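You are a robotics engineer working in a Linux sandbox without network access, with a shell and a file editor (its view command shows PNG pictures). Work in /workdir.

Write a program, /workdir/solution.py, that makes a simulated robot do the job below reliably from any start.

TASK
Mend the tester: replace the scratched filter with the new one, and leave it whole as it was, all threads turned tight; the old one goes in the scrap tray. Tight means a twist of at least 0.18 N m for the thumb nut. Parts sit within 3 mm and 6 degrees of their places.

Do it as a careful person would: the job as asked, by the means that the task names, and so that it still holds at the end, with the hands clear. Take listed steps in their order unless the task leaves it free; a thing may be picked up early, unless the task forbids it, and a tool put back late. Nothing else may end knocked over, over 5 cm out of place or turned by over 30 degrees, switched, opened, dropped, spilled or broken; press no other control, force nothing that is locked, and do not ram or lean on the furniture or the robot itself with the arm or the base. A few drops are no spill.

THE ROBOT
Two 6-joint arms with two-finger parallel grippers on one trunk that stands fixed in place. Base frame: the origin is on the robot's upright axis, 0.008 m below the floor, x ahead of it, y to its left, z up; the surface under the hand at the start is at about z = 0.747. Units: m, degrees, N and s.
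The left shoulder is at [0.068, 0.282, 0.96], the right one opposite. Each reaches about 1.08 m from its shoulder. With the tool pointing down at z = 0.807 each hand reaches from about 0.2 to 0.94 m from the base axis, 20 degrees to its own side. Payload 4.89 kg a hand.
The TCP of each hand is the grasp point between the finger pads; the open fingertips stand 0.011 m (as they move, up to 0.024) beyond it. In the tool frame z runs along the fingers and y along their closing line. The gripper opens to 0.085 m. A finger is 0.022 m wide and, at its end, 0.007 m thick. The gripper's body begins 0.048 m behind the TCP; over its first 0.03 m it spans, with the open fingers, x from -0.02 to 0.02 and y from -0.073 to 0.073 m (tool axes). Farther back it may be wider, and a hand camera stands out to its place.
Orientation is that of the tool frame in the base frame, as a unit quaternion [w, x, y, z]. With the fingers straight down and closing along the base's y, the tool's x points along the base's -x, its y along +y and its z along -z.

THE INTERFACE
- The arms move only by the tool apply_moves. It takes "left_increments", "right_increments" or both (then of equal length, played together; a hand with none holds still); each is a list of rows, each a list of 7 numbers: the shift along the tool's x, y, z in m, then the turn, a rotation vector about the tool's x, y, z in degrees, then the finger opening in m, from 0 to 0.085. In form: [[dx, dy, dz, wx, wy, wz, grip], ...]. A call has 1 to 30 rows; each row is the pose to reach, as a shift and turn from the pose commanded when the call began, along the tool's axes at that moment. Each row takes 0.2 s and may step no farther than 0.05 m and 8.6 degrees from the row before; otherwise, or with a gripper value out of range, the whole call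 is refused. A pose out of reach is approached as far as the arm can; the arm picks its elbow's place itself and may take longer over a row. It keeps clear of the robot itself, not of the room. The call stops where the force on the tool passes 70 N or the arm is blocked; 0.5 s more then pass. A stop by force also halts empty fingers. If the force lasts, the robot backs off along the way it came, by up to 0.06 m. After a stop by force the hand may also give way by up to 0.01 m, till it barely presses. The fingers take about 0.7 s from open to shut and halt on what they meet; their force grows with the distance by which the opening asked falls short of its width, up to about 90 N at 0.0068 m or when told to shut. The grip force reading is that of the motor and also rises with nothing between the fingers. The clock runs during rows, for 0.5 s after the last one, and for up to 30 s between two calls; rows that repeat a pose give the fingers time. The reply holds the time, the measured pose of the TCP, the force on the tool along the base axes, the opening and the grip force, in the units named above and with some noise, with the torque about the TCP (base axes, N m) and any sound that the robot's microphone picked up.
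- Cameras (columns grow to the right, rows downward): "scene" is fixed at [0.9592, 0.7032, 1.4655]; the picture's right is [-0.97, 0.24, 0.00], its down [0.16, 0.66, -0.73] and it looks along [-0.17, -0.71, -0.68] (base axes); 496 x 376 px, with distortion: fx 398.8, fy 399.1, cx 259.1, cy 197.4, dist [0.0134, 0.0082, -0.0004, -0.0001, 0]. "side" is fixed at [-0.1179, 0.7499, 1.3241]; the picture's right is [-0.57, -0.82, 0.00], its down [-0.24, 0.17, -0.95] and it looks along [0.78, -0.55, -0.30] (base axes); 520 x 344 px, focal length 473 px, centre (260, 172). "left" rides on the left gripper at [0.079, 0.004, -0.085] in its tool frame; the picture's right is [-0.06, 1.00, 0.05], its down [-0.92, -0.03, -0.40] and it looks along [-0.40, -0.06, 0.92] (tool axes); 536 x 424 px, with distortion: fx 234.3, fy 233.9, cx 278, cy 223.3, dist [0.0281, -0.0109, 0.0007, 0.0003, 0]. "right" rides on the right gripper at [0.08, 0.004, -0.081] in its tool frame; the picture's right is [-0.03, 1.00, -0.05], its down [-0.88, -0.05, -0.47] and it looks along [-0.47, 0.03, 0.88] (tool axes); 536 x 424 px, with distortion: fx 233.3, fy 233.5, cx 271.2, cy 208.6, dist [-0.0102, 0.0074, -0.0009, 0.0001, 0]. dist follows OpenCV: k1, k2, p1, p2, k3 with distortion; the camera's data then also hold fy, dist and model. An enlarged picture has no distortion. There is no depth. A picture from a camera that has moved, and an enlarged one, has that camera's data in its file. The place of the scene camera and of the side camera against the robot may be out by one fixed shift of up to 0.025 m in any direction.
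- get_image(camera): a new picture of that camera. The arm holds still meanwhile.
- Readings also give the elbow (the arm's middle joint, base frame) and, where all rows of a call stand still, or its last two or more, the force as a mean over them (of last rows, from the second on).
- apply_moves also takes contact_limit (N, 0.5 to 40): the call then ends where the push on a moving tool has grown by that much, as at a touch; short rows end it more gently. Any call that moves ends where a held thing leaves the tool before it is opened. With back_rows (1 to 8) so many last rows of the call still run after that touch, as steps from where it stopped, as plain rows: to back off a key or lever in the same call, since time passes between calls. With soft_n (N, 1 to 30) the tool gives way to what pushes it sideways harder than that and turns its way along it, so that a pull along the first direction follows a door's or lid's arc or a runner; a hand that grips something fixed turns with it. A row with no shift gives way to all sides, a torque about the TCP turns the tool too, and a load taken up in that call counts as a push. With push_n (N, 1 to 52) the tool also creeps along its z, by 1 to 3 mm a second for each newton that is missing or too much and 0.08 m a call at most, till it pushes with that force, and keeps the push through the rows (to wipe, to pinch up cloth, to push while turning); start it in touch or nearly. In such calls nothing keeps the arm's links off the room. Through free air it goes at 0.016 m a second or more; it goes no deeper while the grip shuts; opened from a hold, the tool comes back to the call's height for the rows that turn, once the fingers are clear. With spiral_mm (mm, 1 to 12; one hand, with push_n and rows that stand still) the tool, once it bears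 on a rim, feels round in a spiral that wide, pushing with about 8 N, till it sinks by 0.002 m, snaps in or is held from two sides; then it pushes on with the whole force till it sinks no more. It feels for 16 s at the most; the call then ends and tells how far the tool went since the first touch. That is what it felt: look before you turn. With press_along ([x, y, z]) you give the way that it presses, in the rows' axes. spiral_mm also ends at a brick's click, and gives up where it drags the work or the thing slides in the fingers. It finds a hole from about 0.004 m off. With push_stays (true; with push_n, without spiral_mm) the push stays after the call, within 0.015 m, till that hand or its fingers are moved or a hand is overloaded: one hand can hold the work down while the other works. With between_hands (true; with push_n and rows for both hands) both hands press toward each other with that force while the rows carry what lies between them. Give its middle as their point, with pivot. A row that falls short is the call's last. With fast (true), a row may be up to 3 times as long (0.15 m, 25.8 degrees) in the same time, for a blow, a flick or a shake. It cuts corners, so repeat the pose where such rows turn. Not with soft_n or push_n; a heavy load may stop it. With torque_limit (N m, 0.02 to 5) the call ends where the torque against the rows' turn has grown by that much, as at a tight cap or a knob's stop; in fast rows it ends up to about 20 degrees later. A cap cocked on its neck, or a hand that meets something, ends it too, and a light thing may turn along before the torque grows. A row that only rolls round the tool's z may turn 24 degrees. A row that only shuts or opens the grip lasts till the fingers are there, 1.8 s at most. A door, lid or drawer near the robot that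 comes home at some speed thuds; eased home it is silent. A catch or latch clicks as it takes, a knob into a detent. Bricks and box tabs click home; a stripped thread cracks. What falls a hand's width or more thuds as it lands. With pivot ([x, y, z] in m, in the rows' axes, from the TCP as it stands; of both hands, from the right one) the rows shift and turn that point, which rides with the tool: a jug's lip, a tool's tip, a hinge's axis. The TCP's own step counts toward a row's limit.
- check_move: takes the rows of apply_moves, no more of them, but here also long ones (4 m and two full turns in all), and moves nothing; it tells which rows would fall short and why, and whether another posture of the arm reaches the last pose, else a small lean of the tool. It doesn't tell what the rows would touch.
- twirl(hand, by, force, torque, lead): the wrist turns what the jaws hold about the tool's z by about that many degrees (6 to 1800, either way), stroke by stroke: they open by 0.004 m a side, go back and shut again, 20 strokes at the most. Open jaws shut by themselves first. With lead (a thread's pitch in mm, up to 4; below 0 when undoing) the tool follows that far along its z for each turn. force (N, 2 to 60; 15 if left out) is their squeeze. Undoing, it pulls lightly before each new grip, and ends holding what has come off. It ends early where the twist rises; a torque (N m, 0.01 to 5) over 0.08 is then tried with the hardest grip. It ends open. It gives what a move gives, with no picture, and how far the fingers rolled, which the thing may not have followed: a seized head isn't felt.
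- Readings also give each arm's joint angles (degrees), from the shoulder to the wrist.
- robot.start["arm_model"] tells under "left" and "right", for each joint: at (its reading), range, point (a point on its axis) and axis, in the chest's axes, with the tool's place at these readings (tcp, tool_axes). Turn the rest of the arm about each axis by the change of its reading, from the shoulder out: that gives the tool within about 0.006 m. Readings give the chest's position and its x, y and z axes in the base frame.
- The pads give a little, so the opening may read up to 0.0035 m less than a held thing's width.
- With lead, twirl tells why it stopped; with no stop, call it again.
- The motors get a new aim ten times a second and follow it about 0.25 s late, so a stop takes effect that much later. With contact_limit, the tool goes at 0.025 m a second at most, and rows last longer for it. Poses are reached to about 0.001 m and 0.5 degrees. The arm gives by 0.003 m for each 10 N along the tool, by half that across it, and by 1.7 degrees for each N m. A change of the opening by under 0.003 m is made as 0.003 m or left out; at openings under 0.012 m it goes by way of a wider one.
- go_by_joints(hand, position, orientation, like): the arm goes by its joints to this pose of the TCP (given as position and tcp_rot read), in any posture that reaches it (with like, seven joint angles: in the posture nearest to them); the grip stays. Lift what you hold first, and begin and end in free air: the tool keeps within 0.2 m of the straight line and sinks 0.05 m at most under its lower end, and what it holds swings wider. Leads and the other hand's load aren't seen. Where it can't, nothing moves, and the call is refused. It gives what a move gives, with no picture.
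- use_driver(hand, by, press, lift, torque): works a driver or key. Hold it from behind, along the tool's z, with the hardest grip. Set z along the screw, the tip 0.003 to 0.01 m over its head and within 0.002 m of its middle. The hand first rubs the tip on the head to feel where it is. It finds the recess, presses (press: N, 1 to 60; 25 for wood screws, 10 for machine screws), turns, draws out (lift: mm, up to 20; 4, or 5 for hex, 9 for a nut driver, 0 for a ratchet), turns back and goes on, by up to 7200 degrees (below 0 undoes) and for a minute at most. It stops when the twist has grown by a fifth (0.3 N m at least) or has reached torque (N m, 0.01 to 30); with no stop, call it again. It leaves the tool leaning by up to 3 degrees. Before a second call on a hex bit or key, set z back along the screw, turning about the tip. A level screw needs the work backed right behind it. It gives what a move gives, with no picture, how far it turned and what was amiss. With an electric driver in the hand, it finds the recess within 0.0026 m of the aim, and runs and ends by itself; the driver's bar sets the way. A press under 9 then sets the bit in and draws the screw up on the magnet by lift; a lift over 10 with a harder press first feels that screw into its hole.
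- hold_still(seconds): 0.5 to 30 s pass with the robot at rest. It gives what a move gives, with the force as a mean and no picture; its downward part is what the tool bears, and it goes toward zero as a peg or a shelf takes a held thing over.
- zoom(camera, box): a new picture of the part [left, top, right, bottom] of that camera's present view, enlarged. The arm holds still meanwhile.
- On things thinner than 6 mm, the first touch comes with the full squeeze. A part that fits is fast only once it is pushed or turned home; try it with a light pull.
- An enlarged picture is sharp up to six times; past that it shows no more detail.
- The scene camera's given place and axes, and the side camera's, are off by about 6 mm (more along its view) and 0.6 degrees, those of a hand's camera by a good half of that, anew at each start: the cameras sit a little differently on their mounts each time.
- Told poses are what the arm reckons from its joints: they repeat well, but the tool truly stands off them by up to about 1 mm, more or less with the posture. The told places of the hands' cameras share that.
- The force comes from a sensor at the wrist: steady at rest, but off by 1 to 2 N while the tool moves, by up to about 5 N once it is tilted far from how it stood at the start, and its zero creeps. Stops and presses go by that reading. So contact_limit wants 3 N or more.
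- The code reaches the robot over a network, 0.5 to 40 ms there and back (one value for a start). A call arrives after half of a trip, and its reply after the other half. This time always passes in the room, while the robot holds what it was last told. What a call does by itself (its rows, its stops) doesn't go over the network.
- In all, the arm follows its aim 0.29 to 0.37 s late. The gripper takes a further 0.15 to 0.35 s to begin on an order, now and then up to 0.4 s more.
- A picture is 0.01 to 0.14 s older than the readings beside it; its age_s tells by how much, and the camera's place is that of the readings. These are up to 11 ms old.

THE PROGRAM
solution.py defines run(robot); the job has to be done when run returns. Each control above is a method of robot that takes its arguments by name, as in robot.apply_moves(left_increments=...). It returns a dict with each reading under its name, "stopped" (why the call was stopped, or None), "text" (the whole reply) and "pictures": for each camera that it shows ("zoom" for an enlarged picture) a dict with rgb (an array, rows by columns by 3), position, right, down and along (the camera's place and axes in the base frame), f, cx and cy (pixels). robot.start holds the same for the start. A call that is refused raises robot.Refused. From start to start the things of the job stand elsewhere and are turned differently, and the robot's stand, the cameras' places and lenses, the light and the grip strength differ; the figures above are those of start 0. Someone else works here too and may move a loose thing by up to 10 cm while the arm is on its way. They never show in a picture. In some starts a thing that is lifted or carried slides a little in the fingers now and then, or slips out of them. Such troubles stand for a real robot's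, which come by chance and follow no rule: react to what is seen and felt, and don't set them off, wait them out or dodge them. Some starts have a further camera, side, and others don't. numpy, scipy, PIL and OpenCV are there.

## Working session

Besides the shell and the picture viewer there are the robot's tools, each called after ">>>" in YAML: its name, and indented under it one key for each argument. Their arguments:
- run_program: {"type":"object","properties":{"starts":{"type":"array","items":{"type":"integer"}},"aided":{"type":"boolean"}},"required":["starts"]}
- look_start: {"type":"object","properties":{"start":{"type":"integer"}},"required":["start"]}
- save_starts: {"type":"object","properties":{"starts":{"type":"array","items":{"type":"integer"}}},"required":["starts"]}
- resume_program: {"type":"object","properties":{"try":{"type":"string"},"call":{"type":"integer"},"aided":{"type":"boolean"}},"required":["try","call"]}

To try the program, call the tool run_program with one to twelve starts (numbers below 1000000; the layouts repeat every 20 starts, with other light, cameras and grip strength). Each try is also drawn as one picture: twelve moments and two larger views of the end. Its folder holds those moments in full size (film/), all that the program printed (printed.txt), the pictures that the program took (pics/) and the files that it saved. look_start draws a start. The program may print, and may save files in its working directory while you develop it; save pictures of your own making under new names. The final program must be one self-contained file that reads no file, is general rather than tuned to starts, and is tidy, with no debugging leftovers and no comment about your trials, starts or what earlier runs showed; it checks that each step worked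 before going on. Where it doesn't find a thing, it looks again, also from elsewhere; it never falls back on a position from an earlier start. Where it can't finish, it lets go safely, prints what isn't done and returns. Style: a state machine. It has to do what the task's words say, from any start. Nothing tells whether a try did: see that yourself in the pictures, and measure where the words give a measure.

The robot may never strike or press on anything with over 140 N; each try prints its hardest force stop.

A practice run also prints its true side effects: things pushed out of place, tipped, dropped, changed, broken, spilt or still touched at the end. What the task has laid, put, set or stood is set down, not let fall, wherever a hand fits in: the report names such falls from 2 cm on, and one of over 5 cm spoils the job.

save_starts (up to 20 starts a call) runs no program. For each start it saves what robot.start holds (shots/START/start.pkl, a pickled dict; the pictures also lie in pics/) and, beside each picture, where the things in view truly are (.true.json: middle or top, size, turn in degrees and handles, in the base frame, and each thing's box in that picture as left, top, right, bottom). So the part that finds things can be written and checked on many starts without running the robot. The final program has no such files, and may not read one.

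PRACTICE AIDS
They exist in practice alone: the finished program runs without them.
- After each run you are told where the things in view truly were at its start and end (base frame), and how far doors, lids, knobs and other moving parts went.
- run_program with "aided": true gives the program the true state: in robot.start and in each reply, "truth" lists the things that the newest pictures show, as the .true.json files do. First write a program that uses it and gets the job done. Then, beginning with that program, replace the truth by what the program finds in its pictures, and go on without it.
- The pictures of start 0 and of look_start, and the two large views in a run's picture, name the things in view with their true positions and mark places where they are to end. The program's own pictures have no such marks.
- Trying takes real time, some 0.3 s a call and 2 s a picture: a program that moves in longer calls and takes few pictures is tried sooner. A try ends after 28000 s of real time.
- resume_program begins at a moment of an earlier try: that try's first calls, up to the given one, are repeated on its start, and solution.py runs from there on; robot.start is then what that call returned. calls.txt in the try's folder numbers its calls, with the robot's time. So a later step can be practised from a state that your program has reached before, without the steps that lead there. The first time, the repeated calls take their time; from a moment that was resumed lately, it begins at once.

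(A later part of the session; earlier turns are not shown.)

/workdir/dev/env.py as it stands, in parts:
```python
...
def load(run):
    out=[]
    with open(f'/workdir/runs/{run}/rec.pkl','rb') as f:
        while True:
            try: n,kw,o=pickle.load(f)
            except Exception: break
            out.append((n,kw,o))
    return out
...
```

```bash
cd /workdir; for s in 36 38 37 20 32; do echo "== $s"; grep -E "^(guess|seat|TROUBLE|seek_tester)|^STATE (SEARCH)" runs/019_start$s/log.txt | grep -v "TROUBLE DROP" | uniq | cut -c1-190 | sed 's/STATE SEARCH/S/; s/  */ /g' | awk '{printf "%s%s", ($1=="S"?"\n":" | "), $0}'; echo; tail -1 runs/019_start$s/log.txt; done
```

```text
== 36
 | seek_tester [(0.54, array([ 0.734, -0.026, 0.75 ])), (0.51, array([ 0.734, -0.027, 0.752])), (0.54, array([ 0.734, -0.026, 0.75 ])), (0.34, array([ 0.753, -0.011, 0.743]))]
S thumb nut @71 | guess [0.685 0.094 0.76 ] 0.67 [0.685 0.094 0.759] 90 0.76 0.95 1.0 [([0.686, 0.093, 0.761], 162.0, 90), ([0.69, -0.065, 0.872], -110.0, 0)] | TROUBLE the thumb nut is not between the fingers
S thumb nut @179 | guess [ 0.769 -0.135 0.754] 0.86 [ 0.769 -0.135 0.754] 1 0.83 0.96 1.0 [([0.657, 0.05, 0.755], 139.0, 0), ([0.769, -0.135, 0.755], 82.0, 0)]
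S eyepiece bridge @232 | guess [0.746 0.118 0.766] 0.67 [0.745 0.117 0.766] 0 0.76 0.96 1.0 [([0.746, 0.117, 0.767], -115.0, 0)] | TROUBLE the arm fell short
real time 1448 cpu 78
== 38
 | seek_tester [(0.42, array([0.767, 0.103, 0.748])), (0.18, array([0.924, 0.083, 0.749])), (0.21, array([0.933, 0.034, 0.752])), (0.17, array([0.95 , 0.01 , 0.735]))]
S spacer tube @184 | guess [0.673 0.135 0.761] 0.61 [0.673 0.135 0.76 ] 89 0.63 0.92 1.0 [([0.673, 0.135, 0.762], -94.0, 90), ([0.779, 0.047, 0.83], -68.0, 0)]
S spacer tube @236 | guess [0.678 0.081 0.76 ] 0.58 [0.679 0.081 0.761] 89 0.73 0.93 1.0 [([0.702, -0.03, 0.78], -139.0, 0), ([0.679, 0.081, 0.762], -82.0, 90)]
S scratched filter @322 | guess [ 0.877 -0.113 0.762] 0.62 [ 0.877 -0.113 0.762] 0 0.79 0.6 0.98 [([0.877, -0.113, 0.763], -169.0, 0)]
S spacer tube @430 | seat 0.03 0.63 1.0 | guess [0.75 0.091 0.811] 0.66 [0.75 0.091 0.811] 90 0.74 0.92 1.0 [([0.75, 0.092, 0.813], -167.0, 90), ([0.779, 0.047, 0.83], 155.0, 0)] | TROUBLE the spacer tube is not between the fingers
real time 1377 cpu 82
== 37
 | seek_tester [(0.51, array([0.779, 0.012, 0.752])), (0.54, array([0.779, 0.012, 0.753])), (0.5, array([0.778, 0.013, 0.75 ])), (0.16, array([ 0.836, -0.085, 0.747]))]
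S thumb nut @71 | guess [ 0.657 -0.093 0.753] 0.84 [ 0.657 -0.093 0.753] 0 0.92 0.99 1.0 [([0.657, -0.093, 0.754], 25.0, 0), ([0.809, -0.035, 0.864], 128.0, 0)]
S spacer tube @207 | guess [0.685 0.102 0.772] 0.77 [0.685 0.102 0.772] 0 0.89 0.94 1.0 [([0.685, 0.101, 0.773], -39.0, 0), ([0.809, -0.035, 0.822], -60.0, 0)]
S spacer tube @257 | guess [ 0.686 -0.002 0.772] 0.68 [ 0.686 -0.002 0.772] 0 0.9 0.92 1.0 [([0.683, 0.103, 0.773], -36.0, 0), ([0.686, -0.002, 0.773], -48.0, 0)]
S stage plate @308 | guess [0.847 0.196 0.759] 0.73 [0.847 0.196 0.759] 0 0.79 0.96 0.99 [([0.846, 0.196, 0.76], -101.0, 0)]
S scratched filter @380 | guess [ 0.716 -0.035 0.752] 0.71 [ 0.716 -0.035 0.752] 0 0.85 0.88 1.0 [([0.716, -0.035, 0.753], -4.0, 180)]
S stage plate @461 | guess [0.846 0.193 0.759] 0.77 [0.846 0.193 0.759] 0 0.79 0.97 0.99 [([0.846, 0.193, 0.76], 80.0, 0)]
S spacer tube @539 | guess [0.683 0.102 0.771] 0.7 [0.683 0.102 0.772] 0 0.86 0.94 1.0 [([0.683, 0.102, 0.773], -29.0, 0), ([0.811, -0.036, 0.822], 179.0, 0)]
S thumb nut @617 | guess [0.862 0.034 0.753] 0.78 [0.862 0.034 0.753] 0 0.91 0.97 1.0 [([0.654, -0.097, 0.754], 26.0, 0), ([0.861, 0.034, 0.754], -161.0, 0)]
real time 2338 cpu 109
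== 20
 | seek_tester [(0.44, array([0.879, 0.11 , 0.759])), (0.43, array([0.879, 0.11 , 0.759])), (0.43, array([0.879, 0.11 , 0.759])), (0.12, array([0.978, 0.157, 0.768]))]
S thumb nut @71 | guess [0.818 0.165 0.764] 0.81 [0.818 0.165 0.764] 1 0.9 0.95 1.0 [([0.818, 0.165, 0.765], 155.0, 0), ([0.866, 0.056, 0.874], 120.0, 0)]
S thumb nut @161 | guess [ 0.806 -0.009 0.764] 0.82 [ 0.806 -0.009 0.764] 0 0.87 0.94 1.0 [([0.783, 0.165, 0.765], 153.0, 0), ([0.806, -0.009, 0.765], 158.0, 0)]
S eyepiece bridge @211 | guess [0.78 0.16 0.771] 0.67 [0.779 0.16 0.771] 0 0.72 0.93 0.97 [([0.779, 0.16, 0.772], -122.0, 0)]
S new filter @402 | guess [0.945 0.101 0.762] 0.72 [0.945 0.101 0.762] 0 0.82 0.99 0.88 [([0.945, 0.101, 0.763], -36.0, 0)]
S stage plate @459 | guess [0.902 0.247 0.779] 0.71 [0.902 0.247 0.779] 14 0.77 0.99 1.0 [([0.902, 0.247, 0.78], -89.0, 14)]
S spacer tube @543 | guess [0.79 0.083 0.782] 0.62 [0.79 0.083 0.783] 0 0.86 0.8 1.0 [([0.79, 0.082, 0.784], -99.0, 0), ([0.866, 0.055, 0.833], -101.0, 0)]
S thumb nut @622 | guess [0.841 0.023 0.764] 0.78 [0.841 0.023 0.764] 178 0.74 1.0 1.0 [([0.779, 0.162, 0.765], 146.0, 0), ([0.841, 0.023, 0.765], 106.0, 180)]
S thumb nut @770 | guess [0.865 0.165 0.873] 0.65 [0.864 0.165 0.873] 1 0.76 0.96 1.0 [([0.864, 0.165, 0.874], -98.0, 0), ([0.865, 0.055, 0.874], 114.0, 0)]
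real time 2321 cpu 128
== 32
 | seek_tester [(0.35, array([ 0.728, -0.028, 0.75 ])), (0.34, array([ 0.728, -0.028, 0.75 ])), (0.23, array([ 0.731, -0.028, 0.749])), (0.15, array([ 0.857, -0.16 , 0.75 ]))]
S thumb nut @71 | guess [ 0.63 -0.018 0.759] 0.76 [ 0.63 -0.018 0.759] 0 0.91 0.94 1.0 [([0.631, -0.017, 0.76], -26.0, 0), ([0.711, -0.084, 0.876], -154.0, 0)]
S thumb nut @156 | guess [ 0.567 -0.013 0.754] 0.76 [ 0.567 -0.013 0.754] 90 0.77 0.99 1.0 [([0.612, -0.136, 0.76], -48.0, 0), ([0.568, -0.013, 0.755], 69.0, 90)]
S spacer tube @233 | guess [0.668 0.052 0.778] 0.61 [0.668 0.052 0.778] 0 0.83 0.8 1.0 [([0.669, 0.053, 0.779], -101.0, 0), ([0.711, -0.084, 0.831], -105.0, 0)]
S new filter @374 | seat 0.55 0.96 1.0
S stage plate @423 | guess [0.821 0.161 0.765] 0.76 [0.82 0.162 0.765] 0 0.78 1.0 1.0 [([0.821, 0.162, 0.766], -102.0, 0)]
S spacer tube @477 | guess [ 0.626 -0.033 0.778] 0.66 [ 0.626 -0.033 0.778] 0 0.84 0.87 1.0 [([0.645, 0.06, 0.779], -105.0, 0), ([0.626, -0.032, 0.779], -116.0, 0)]
S spacer tube @528 | guess [0.66 0.064 0.76 ] 0.64 [0.66 0.064 0.76 ] 90 0.83 0.93 1.0 [([0.66, 0.065, 0.761], -116.0, 90), ([0.711, -0.084, 0.831], -118.0, 0)]
S thumb nut @625 | seat 0.17 0.0 1.0 | guess [ 0.673 -0.207 0.758] 0.88 [ 0.673 -0.207 0.758] 180 0.82 0.96 1.0 [([0.612, -0.136, 0.76], -48.0, 0), ([0.674, -0.207, 0.76], -109.0, 180)]
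S thumb nut @767 | guess [ 0.613 -0.215 0.759] 0.87 [ 0.613 -0.215 0.759] 0 0.94 0.87 1.0 [([0.614, -0.215, 0.76], -48.0, 0), ([0.71, -0.084, 0.873], 65.0, 0)]
S thumb nut @796 | guess [ 0.649 -0.144 0.759] 0.81 [ 0.649 -0.144 0.759] 0 0.89 0.87 1.0 [([0.65, -0.144, 0.76], 10.0, 0), ([0.71, -0.084, 0.873], 65.0, 0)]
real time 2423 cpu 139
```

```bash
cd /workdir && cat > dev/basemove.py <<'E'
exec(open('/workdir/dev/env.py').read())
for name in sys.argv[1:]:
    L=load(name); last=None; out=[]
    for c,kw,o in L:
        for t in o.get('truth') or []:
            if t['name']=='tester base':
                x=np.r_[np.array(t['centre'])*1e3,t['yaw'],t['tilt']]
                if last is None: last=x
                if np.abs(x-last).max()>2.5: out.append(f"#{o['n']}:{(x-last).round().astype(int).tolist()}"); last=x
    print(name,*out)
E
python dev/basemove.py 019_start{36,37,38,20,25,32} 018_start{16,19,24} 016_start{1,2,3,8,11,15}; grep -m1 -B14 -A12 "fell short" runs/019_start36/log.txt | cut -c1-220
```

```text
019_start36 #454:[-21, -74, 0, -8, 0]
019_start37 #698:[3, -1, 0, -1, 0] #726:[2, 1, 0, -3, 0]
019_start38 #110:[-3, 1, 0, 3, 0]
019_start20
019_start25
019_start32
018_start16
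018_start19
018_start24
016_start1 #122:[-1, -1, 0, 3, 0] #456:[-3, 1, 0, 1, 0] #460:[1, -3, 0, 0, 0] #570:[3, 0, 0, -2, 0] #576:[2, 1, 0, -3, 0]
016_start2
016_start3
016_start8 #98:[3, 3, 0, 3, 0] #101:[0, -4, 0, -1, 0] #105:[-3, -1, 0, 4, 0] #109:[-5, 0, 0, 4, 0] #112:[4, -5, 6, 0, 5] #114:[-2, 5, -6, -1, -4] #604:[1, -5, 0, 0, -1] #605:[-2, 3, 0, 1, 0] #609:[2, 0, 0, -4, 0] #610:[-2, -2, 0, 3, 0]
016_start11
016_start15
   #448 t=826.9 l n=3 [0.0 0.0 0.0|0 0 0|25.8] 663.4 -132.0 791.7 F 0.23 0.33 0.14 Tz 0.01 w 26.0 0.0 j 62
   #449 t=828.2 l n=1 [0.0 0.0 0.0|0 0 0|12.3] 663.3 -132.0 791.6 F 0.56 0.3 0.4 Tz 0.02 w 17.2 33.3 j 62
STATE LIFT spacer tube @449
   #450 t=830.4 l n=8 [0.0 0.0 -30.0|0 0 -0|12.3] cont=6.0 663.2 -132.6 821.2 F 0.5 -0.5 0.3 Tz -0.01 w 17.2 33.4 j 62
STATE CARRY spacer tube @450
   #451 t=834.4 l n=16 [-55.5 47.5 -108.5|0 -0 63|20.8] 689.1 -64.5 930.0 F 0.1 -0.6 0.7 Tz 0.0 w 21.2 0.0 j -6
   #452 t=835.8 l n=1 [0.0 0.0 0.0|0 0 0|12.3] 689.1 -64.5 929.8 F 0.16 -0.65 0.53 Tz 0.0 w 17.2 33.3 j -6
DROPPED spacer tube [ 0.6891 -0.0645  0.8846]
TROUBLE DROP
STATE RECOVER spacer tube @452 err [ 59.3 -16.4  -0.6] tilt 0
   #453 t=837.1 l n=3 [0.0 0.0 0.0|0 0 0|12.3] 689.1 -64.5 929.8 F 0.16 -0.65 0.54 Tz 0.01 w 17.2 33.7 j -6
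STATE CARRY spacer tube @453
   #454 t=839.8 l n=10 [-16.8 -72.0 3.5|0 0 -63|12.3] 662.3 -133.1 926.8 F 2.0 2.1 0.1 Tz 0.02 w 17.2 32.9 j 62
   #455 t=842.1 l n=8 [-0.1 -0.1 100.1|0 0 -0|12.3] 663.6 -132.9 842.5 F -3.63 5.5 33.44 Tz 0.04 w 17.2 33.3 j 62
TROUBLE the arm fell short
STATE RECOVER spacer tube @455 err [ -0.7   0.6 -53.6] tilt 0
   #456 t=843.3 l n=3 [0.0 0.0 0.0|0 0 0|12.3] 663.6 -132.9 842.5 F -3.03 5.18 31.65 Tz 0.04 w 17.2 33.1 j 62
   #457 t=848.4 l n=22 [0.0 0.0 -101.5|-0 -0 -0|12.3] cont=7.0 662.7 -133.3 927.4 F 0.6 -0.4 -0.2 Tz -0.01 w 17.2 33.0 j 62
STATE CARRY spacer tube @457
   #458 t=850.7 l n=8 [-0.0 0.0 101.4|-0 -0 -0|12.3] 663.1 -133.2 841.6 F -3.18 4.63 28.9 Tz 0.03 w 17.2 33.2 j 62
TROUBLE the arm fell short
STATE RECOVER spacer tube @458 err [  0.3   1.6 -53.6] tilt 0
   #459 t=851.9 l n=3 [0.0 0.0 0.0|0 0 0|12.3] 663.1 -133.2 841.6 F -2.86 4.65 29.24 Tz 0.03 w 17.2 33.1 j 62
   #460 t=857.0 l n=22 [0.0 0.0 -101.5|-0 -0 -0|12.3] cont=7.0 662.7 -133.4 927.7 F -0.1 -0.1 0.0 Tz 0.01 w 17.2 32.6 j 62
STATE CARRY spacer tube @460
   #461 t=859.3 l n=8 [-0.0 0.1 101.4|0 0 -0|12.3] 663.1 -133.3 840.9 F -1.73 3.65 27.15 Tz 0.02 w 17.2 33.1 j 62
TROUBLE the arm fell short
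```

```bash
cd /workdir && grep -m2 -B16 "not between" runs/019_start38/log.txt | grep -v ^track | cut -c1-200; echo; grep -m2 -B16 "not between" runs/019_start36/log.txt | grep -v ^track | cut -c1-200; echo; for s in 36 38 20 32; do grep -B1 -E "^STATE LIFT (thumb nut|spacer)" runs/019_start$s/log.txt | grep "n=1" | sed 's/.*|\([0-9.]*\)\].* w \([0-9.]*\) .*/\1:\2/' | xargs; done
```

```text
guess [0.75  0.091 0.811] 0.66 [0.75  0.091 0.811] 90 0.74 0.92 1.0 [([0.75, 0.092, 0.813], -167.0, 90), ([0.779, 0.047, 0.83], 155.0, 0)]
STATE CHOOSE spacer tube @454 err [-0.4 -0.5 -1.9] tilt 90
STATE APPROACH spacer tube @454
plan left BENCH [-21.282    0.      28.9296] (-61.12889134566315, array([0., 0., 0.])) (25.126158771417607, array([0., 0., 0.])) [ 0.6924 -0.0391  0.7613]
   #455 t=848.9 l n=9 [6.0 2.7 55.6|-0 -0 -38|25.1] 751.0 87.2 878.8 F -0.02 -0.15 -0.58 Tz -0.01 w 24.9 0.0 j -61
   #456 get_image left
STATE GRASP spacer tube @456 err [-0.4 -0.5 -1.9] tilt 90
   #457 t=849.9 l n=1 [0.0 0.0 0.0|0 0 0|25.1] 751.0 87.1 878.8 F -0.09 -0.14 -0.43 Tz -0.02 w 24.9 0.1 j -61
   #458 t=851.2 l n=3 [-0.1 -0.1 29.0|0 -0 -0|25.1] 751.2 87.3 849.9 F -0.2 0.1 -0.4 Tz -0.02 w 24.9 0.0 j -61
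   #459 t=852.4 l n=3 [-0.1 -0.2 9.8|-0 0 -0|25.1] cont=4.800000000000001 750.4 86.7 840.6 F 0.2 0.1 -0.1 Tz -0.02 w 24.9 0.1 j -61
   #460 t=853.7 l n=3 [0.0 0.0 0.0|0 0 0|25.1] 750.4 86.8 840.5 F 0.03 0.32 -0.36 Tz -0.02 w 24.9 0.1 j -61
   #461 t=854.9 l n=1 [0.0 0.0 0.0|0 0 0|11.6] 750.4 86.8 840.5 F 0.04 0.34 -0.35 Tz -0.01 w 12.0 0.1 j -61
TROUBLE the spacer tube is not between the fingers
--
STATE APPROACH spacer tube @464
plan left BENCH [-21.282    0.      28.9296] (118.22450045138254, array([0., 0., 0.])) (25.126158771417607, array([0., 0., 0.])) [ 0.6924 -0.0391  0.7613]
   #465 t=869.8 l n=27 [9.7 0.1 29.7|0 0 -180|25.1] 748.9 95.9 878.6 F 0.19 -0.29 -0.47 Tz -0.01 w 24.9 0.1 j 118
   #466 get_image left
   #467 zoom left [221, 180, 345, 278]
check spacer tube [0.48 0.01 0.  ] 0.96 0.88 1.0
STATE GRASP spacer tube @467 err [-0.2 -0.6 -1.9] tilt 90
   #468 t=870.9 l n=1 [0.0 0.0 0.0|0 0 0|25.1] 748.9 95.9 878.6 F 0.11 -0.34 -0.46 Tz -0.01 w 24.9 0.2 j 118
   #469 t=872.1 l n=3 [0.0 -0.1 29.0|0 0 -1|25.1] 748.6 96.5 849.4 F -0.2 0.0 -0.4 Tz -0.01 w 24.9 0.1 j 119
   #470 t=873.4 l n=3 [0.1 0.0 9.6|0 0 -0|25.1] cont=4.800000000000001 748.8 96.3 839.6 F 0.1 0.2 -0.4 Tz -0.01 w 24.9 0.0 j 119
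   #471 t=874.6 l n=3 [0.0 0.0 0.0|0 0 0|25.1] 748.8 96.3 839.9 F -0.01 0.17 -0.39 Tz -0.02 w 24.9 0.1 j 119
   #472 t=876.2 l n=1 [0.0 0.0 0.0|0 0 0|11.6] 748.9 96.3 839.9 F 0.08 0.21 -0.33 Tz 0.0 w 12.3 1.8 j 119
TROUBLE the spacer tube is not between the fingers

   #87 t=196.7 l n=17 [-78.3 100.1 39.9|0 -0 100|34.7] 680.3 85.2 932.7 F 0.97 -0.29 1.04 Tz 0.0 w 34.9 0.0 j -99
   #88 zoom left [209, 140, 316, 225]
guess [0.685 0.094 0.76 ] 0.67 [0.685 0.094 0.759] 90 0.76 0.95 1.0 [([0.686, 0.093, 0.761], 162.0, 90), ([0.69, -0.065, 0.872], -110.0, 0)]
STATE CHOOSE thumb nut @88 err [-0.8  0.9 -1.5] tilt 90
STATE APPROACH thumb nut @88
plan left BENCH [-2.0436  0.     28.4902] (88.21629484253765, array([0., 0., 0.])) (-98.71930856126687, array([0., 0., 0.])) [0.6527 0.0431 0.7595]
   #89 t=209.6 l n=29 [15.5 -0.5 101.6|0 0 171|34.7] 687.2 98.9 830.9 F 0.99 -0.27 1.1 Tz 0.02 w 34.9 0.1 j 88
   #90 get_image left
STATE GRASP thumb nut @90 err [-0.8  0.9 -1.5] tilt 90
   #91 t=210.5 l n=1 [0.0 0.0 0.0|0 0 0|34.7] 687.2 98.9 830.9 F 0.96 -0.39 1.04 Tz 0.02 w 34.9 0.1 j 88
   #92 t=211.8 l n=3 [0.0 0.1 29.0|0 0 -0|34.7] 686.6 99.0 801.8 F 0.3 0.5 1.1 Tz 0.02 w 34.9 0.1 j 88
   #93 t=213.2 l n=4 [-0.0 -0.1 14.1|0 0 -0|34.7] cont=4.800000000000001 686.7 98.8 788.2 F 0.8 0.0 0.9 Tz 0.01 w 34.9 0.0 j 88
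   #94 t=214.5 l n=3 [0.0 0.0 0.0|0 0 0|34.7] 686.6 98.8 788.2 F 0.75 0.08 0.82 Tz 0.01 w 34.9 0.2 j 88
   #95 t=215.7 l n=1 [0.0 0.0 0.0|0 0 0|22.7] 686.7 98.9 788.3 F 1.32 -0.06 0.82 Tz 0.02 w 23.5 2.6 j 88
TROUBLE the thumb nut is not between the fingers
--
   #98 t=223.8 l n=25 [-0.1 0.1 -118.0|-0 -0 0|34.7] cont=7.0 686.3 99.3 906.6 F 1.4 0.8 0.9 Tz 0.0 w 35.3 0.1 j 88
STATE CHOOSE thumb nut @98 err [ 2.2 -0.1 -1.5] tilt 90
STATE APPROACH thumb nut @98
plan left BENCH [-2.0436  0.     28.4902] (88.21629484253765, array([0., 0., 0.])) (-98.71930856126687, array([0., 0., 0.])) [0.6527 0.0431 0.7595]
   #99 t=230.5 l n=6 [-0.1 -0.2 75.1|0 -0 -0|34.7] 686.9 99.4 831.2 F 1.13 0.07 0.31 Tz 0.02 w 35.3 0.1 j 88
   #100 get_image left
   #101 zoom left [209, 179, 316, 264]
check thumb nut [-2.2   0.62  0.  ] 0.93 1.0 1.0
STATE GRASP thumb nut @101 err [-0.1  0.5 -1.5] tilt 90
   #102 t=231.5 l n=1 [0.0 0.0 0.0|0 0 0|34.7] 686.9 99.5 831.2 F 0.92 0.1 0.24 Tz 0.03 w 35.3 0.1 j 88
   #103 t=232.7 l n=3 [0.2 2.3 29.0|-0 0 0|34.7] 685.2 99.9 802.0 F 1.2 0.1 1.3 Tz 0.03 w 35.3 0.0 j 88
   #104 t=234.1 l n=4 [0.1 0.1 14.1|-0 0 -0|34.7] cont=4.800000000000001 685.1 99.7 787.5 F 0.8 0.2 1.5 Tz 0.03 w 35.3 0.1 j 88
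   #105 t=235.4 l n=3 [0.0 0.0 0.0|0 0 0|34.7] 685.1 99.7 787.5 F 0.69 0.14 1.65 Tz 0.01 w 35.3 0.0 j 88
   #106 t=236.6 l n=1 [0.0 0.0 0.0|0 0 0|22.7] 685.1 99.7 787.6 F 0.71 0.13 1.77 Tz 0.02 w 23.5 2.1 j 88
TROUBLE the thumb nut is not between the fingers

22.7:26.5 22.7:26.5 12.3:17.6 12.3:17.2 12.3:17.2
11.6:17.3 11.6:16.3 11.6:16.7 11.6:16.3 11.6:16.3 11.6:17.3
21.4:24.3 21.4:24.8 11.4:16.3 11.4:16.3 11.4:16.3 11.4:16.3 11.4:16.8 21.4:25.3 21.4:25.3 21.4:24.3 21.4:25.3 21.4:25.3 21.4:24.8
22.5:26.1 22.5:26.1 12.1:17.1 12.1:17.1 12.1:17.1 12.1:17.7 12.1:17.7 12.1:17.1 12.1:17.1 12.1:17.1 22.5:26.4 22.5:26.4 22.5:25.5 22.5:26.4 22.5:26.4 22.5:26.1
```

```bash
cd /workdir && cat > dev/stats.py <<'E'
import sys,glob,re,collections,numpy as np
D=collections.defaultdict(list)
for pat in sys.argv[1:]:
  for f in sorted(glob.glob(f'/workdir/runs/{pat}_start*/log.txt')):
    run=f.split('/')[-2].replace('_start',':'); st=''; n=0
    for l in open(f):
        w=l.split()
        if l.startswith('   #'): n=w[0]
        elif w[0]=='STATE': st=w[1]; part=w[3] if len(w)>3 else ''
        elif w[0]=='boards': D['board'].append((max(float(x) for x in re.findall(r'\), -?\d+, ([\d.]+),',l)),run))
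        elif w[0]=='seek_tester': D['seek_tester'].append((max(float(x) for x in re.findall(r'\(([\d.]+), array',l)),run))
        elif w[0]=='calibrated': D['calibrated'].append((round(float(w[-2]),2),run))
        elif w[0]=='tester' and len(l.split(']')[1].split())==2: D['tester '+st].append((float(w[-1]),run+n+part))
        elif w[0]=='check': D[f'check {w[1]} {w[2]}'].append((float(w[-3]),f'{run}{n}{st[0]} p{w[-2]} s{w[-1]}'))
        elif w[0]=='hold': D[f'hold {w[2]}'].append((float(w[-1]),run+n))
        elif w[0]=='nut': D['nut'].append((float(w[-1]),run+n))
        elif w[0]=='twist': D['twist'].append((float(w[1]),run+n))
        elif w[0]=='track' and float(w[-1])>0.6: D[f'track {w[2]}'].append((float(w[-3]),f'{run}{n} p{w[-2]}'))
for k,v in sorted(D.items()):
    v.sort(); print(k,len(v),'med',v[len(v)//2][0],'|',*[f'{a}({b})' for a,b in v[:4]])
E
python dev/stats.py 016 018 019
```

```text
board 36 med 0.74 | 0.5(019:38) 0.56(016:8) 0.59(019:25) 0.63(016:15)
calibrated 30 med 0.83 | 0.72(016:8) 0.74(018:24) 0.75(019:37) 0.76(016:3)
check eyepiece bridge 60 med 0.86 | 0.59(016:8#207V p0.89 s0.99) 0.61(016:8#450A p0.97 s0.79) 0.68(016:8#473V p0.98 s0.92) 0.69(016:8#188A p0.97 s0.75)
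check new filter 31 med 0.77 | 0.09(016:8#329A p0.39 s1.0) 0.56(016:8#317A p0.82 s1.0) 0.68(016:2#266A p0.76 s1.0) 0.69(016:1#317A p0.83 s1.0)
check scrap tray 14 med 0.72 | 0.59(019:37#417V p0.65 s0.95) 0.63(016:15#280V p0.65 s0.99) 0.64(019:32#360V p0.64 s0.97) 0.68(016:3#279V p0.66 s0.95)
check scratched filter 38 med 0.77 | 0.55(016:8#314V p0.74 s1.0) 0.65(016:1#313V p0.68 s1.0) 0.65(016:2#263V p0.72 s1.0) 0.68(016:11#274V p0.76 s1.0)
check spacer tube 126 med 0.92 | 0.62(019:25#508V p1.0 s0.97) 0.68(018:19#505A p0.88 s1.0) 0.7(018:19#320V p0.88 s1.0) 0.71(018:19#296V p0.72 s1.0)
check stage plate 62 med 0.91 | 0.73(016:2#291A p0.95 s0.94) 0.73(016:8#279V p0.94 s0.97) 0.73(019:37#345V p0.94 s0.96) 0.74(016:8#375A p0.94 s0.97)
check thumb nut 126 med 0.94 | 0.09(019:32#767A p0.0 s1.0) 0.76(019:32#674A p0.82 s1.0) 0.77(019:32#667V p0.83 s1.0) 0.83(016:8#139A p0.99 s1.0)
hold bridge 31 med 0.89 | 0.69(016:8#461) 0.77(016:8#200) 0.79(018:19#592) 0.81(018:19#264)
hold filter 38 med 0.7 | 0.55(019:32#397) 0.58(018:16#331) 0.61(016:8#359) 0.61(018:24#383)
hold nut 61 med 0.98 | 0.88(016:8#490) 0.88(019:32#660) 0.88(019:32#685) 0.9(016:8#564)
hold plate 34 med 0.81 | 0.65(016:8#386) 0.65(018:19#485) 0.69(016:8#272) 0.7(018:19#336)
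hold tube 58 med 0.96 | 0.69(018:19#289) 0.77(019:38#213) 0.83(016:15#191) 0.83(016:3#346)
nut 67 med 0.98 | 0.36(016:8#617) 0.7(019:32#862) 0.87(016:8#530) 0.88(019:25#664)
seek_tester 19 med 0.52 | 0.35(019:32) 0.39(016:8) 0.42(019:38) 0.44(019:20)
tester APPROACH 120 med 0.82 | 0.18(016:8#120nut) 0.64(016:8#187bridge) 0.65(016:3#197tube) 0.66(016:8#212tube)
tester INSERT 88 med 0.83 | 0.57(019:37#724nut) 0.66(018:19#619nut) 0.66(018:19#694nut) 0.67(016:3#498nut)
tester VERIFY 86 med 0.81 | 0.48(016:8#638nut) 0.52(019:20#852nut) 0.57(016:8#472bridge) 0.68(016:8#445tube)
track bridge 113 med 0.78 | 0.5(016:8#374 p0.8) 0.54(016:8#271 p0.79) 0.59(018:24#345 p0.99) 0.59(018:24#382 p0.99)
track filter 87 med 0.76 | 0.55(016:8#235 p1.0) 0.56(016:8#305 p1.0) 0.59(018:30#86 p0.98) 0.6(016:3#172 p0.99)
track nut 400 med 0.84 | 0.45(019:32#451 p0.89) 0.51(018:16#219 p0.98) 0.55(019:32#384 p1.0) 0.56(016:8#186 p0.94)
track plate 14 med 0.78 | 0.61(016:8#358 p0.98) 0.64(018:16#276 p0.94) 0.65(016:8#282 p0.98) 0.69(019:36#343 p0.98)
track tray 104 med 0.72 | 0.5(019:32#220 p0.72) 0.55(018:19#449 p0.69) 0.56(019:32#704 p0.68) 0.57(018:19#408 p0.54)
track tube 174 med 0.64 | 0.28(016:2#275 p0.78) 0.28(016:8#258 p0.88) 0.3(016:8#385 p0.87) 0.35(016:8#258 p0.9)
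twist 21 med 0.31 | 0.29(018:19#672) 0.29(019:37#770) 0.3(016:1#575) 0.3(016:15#548)
```

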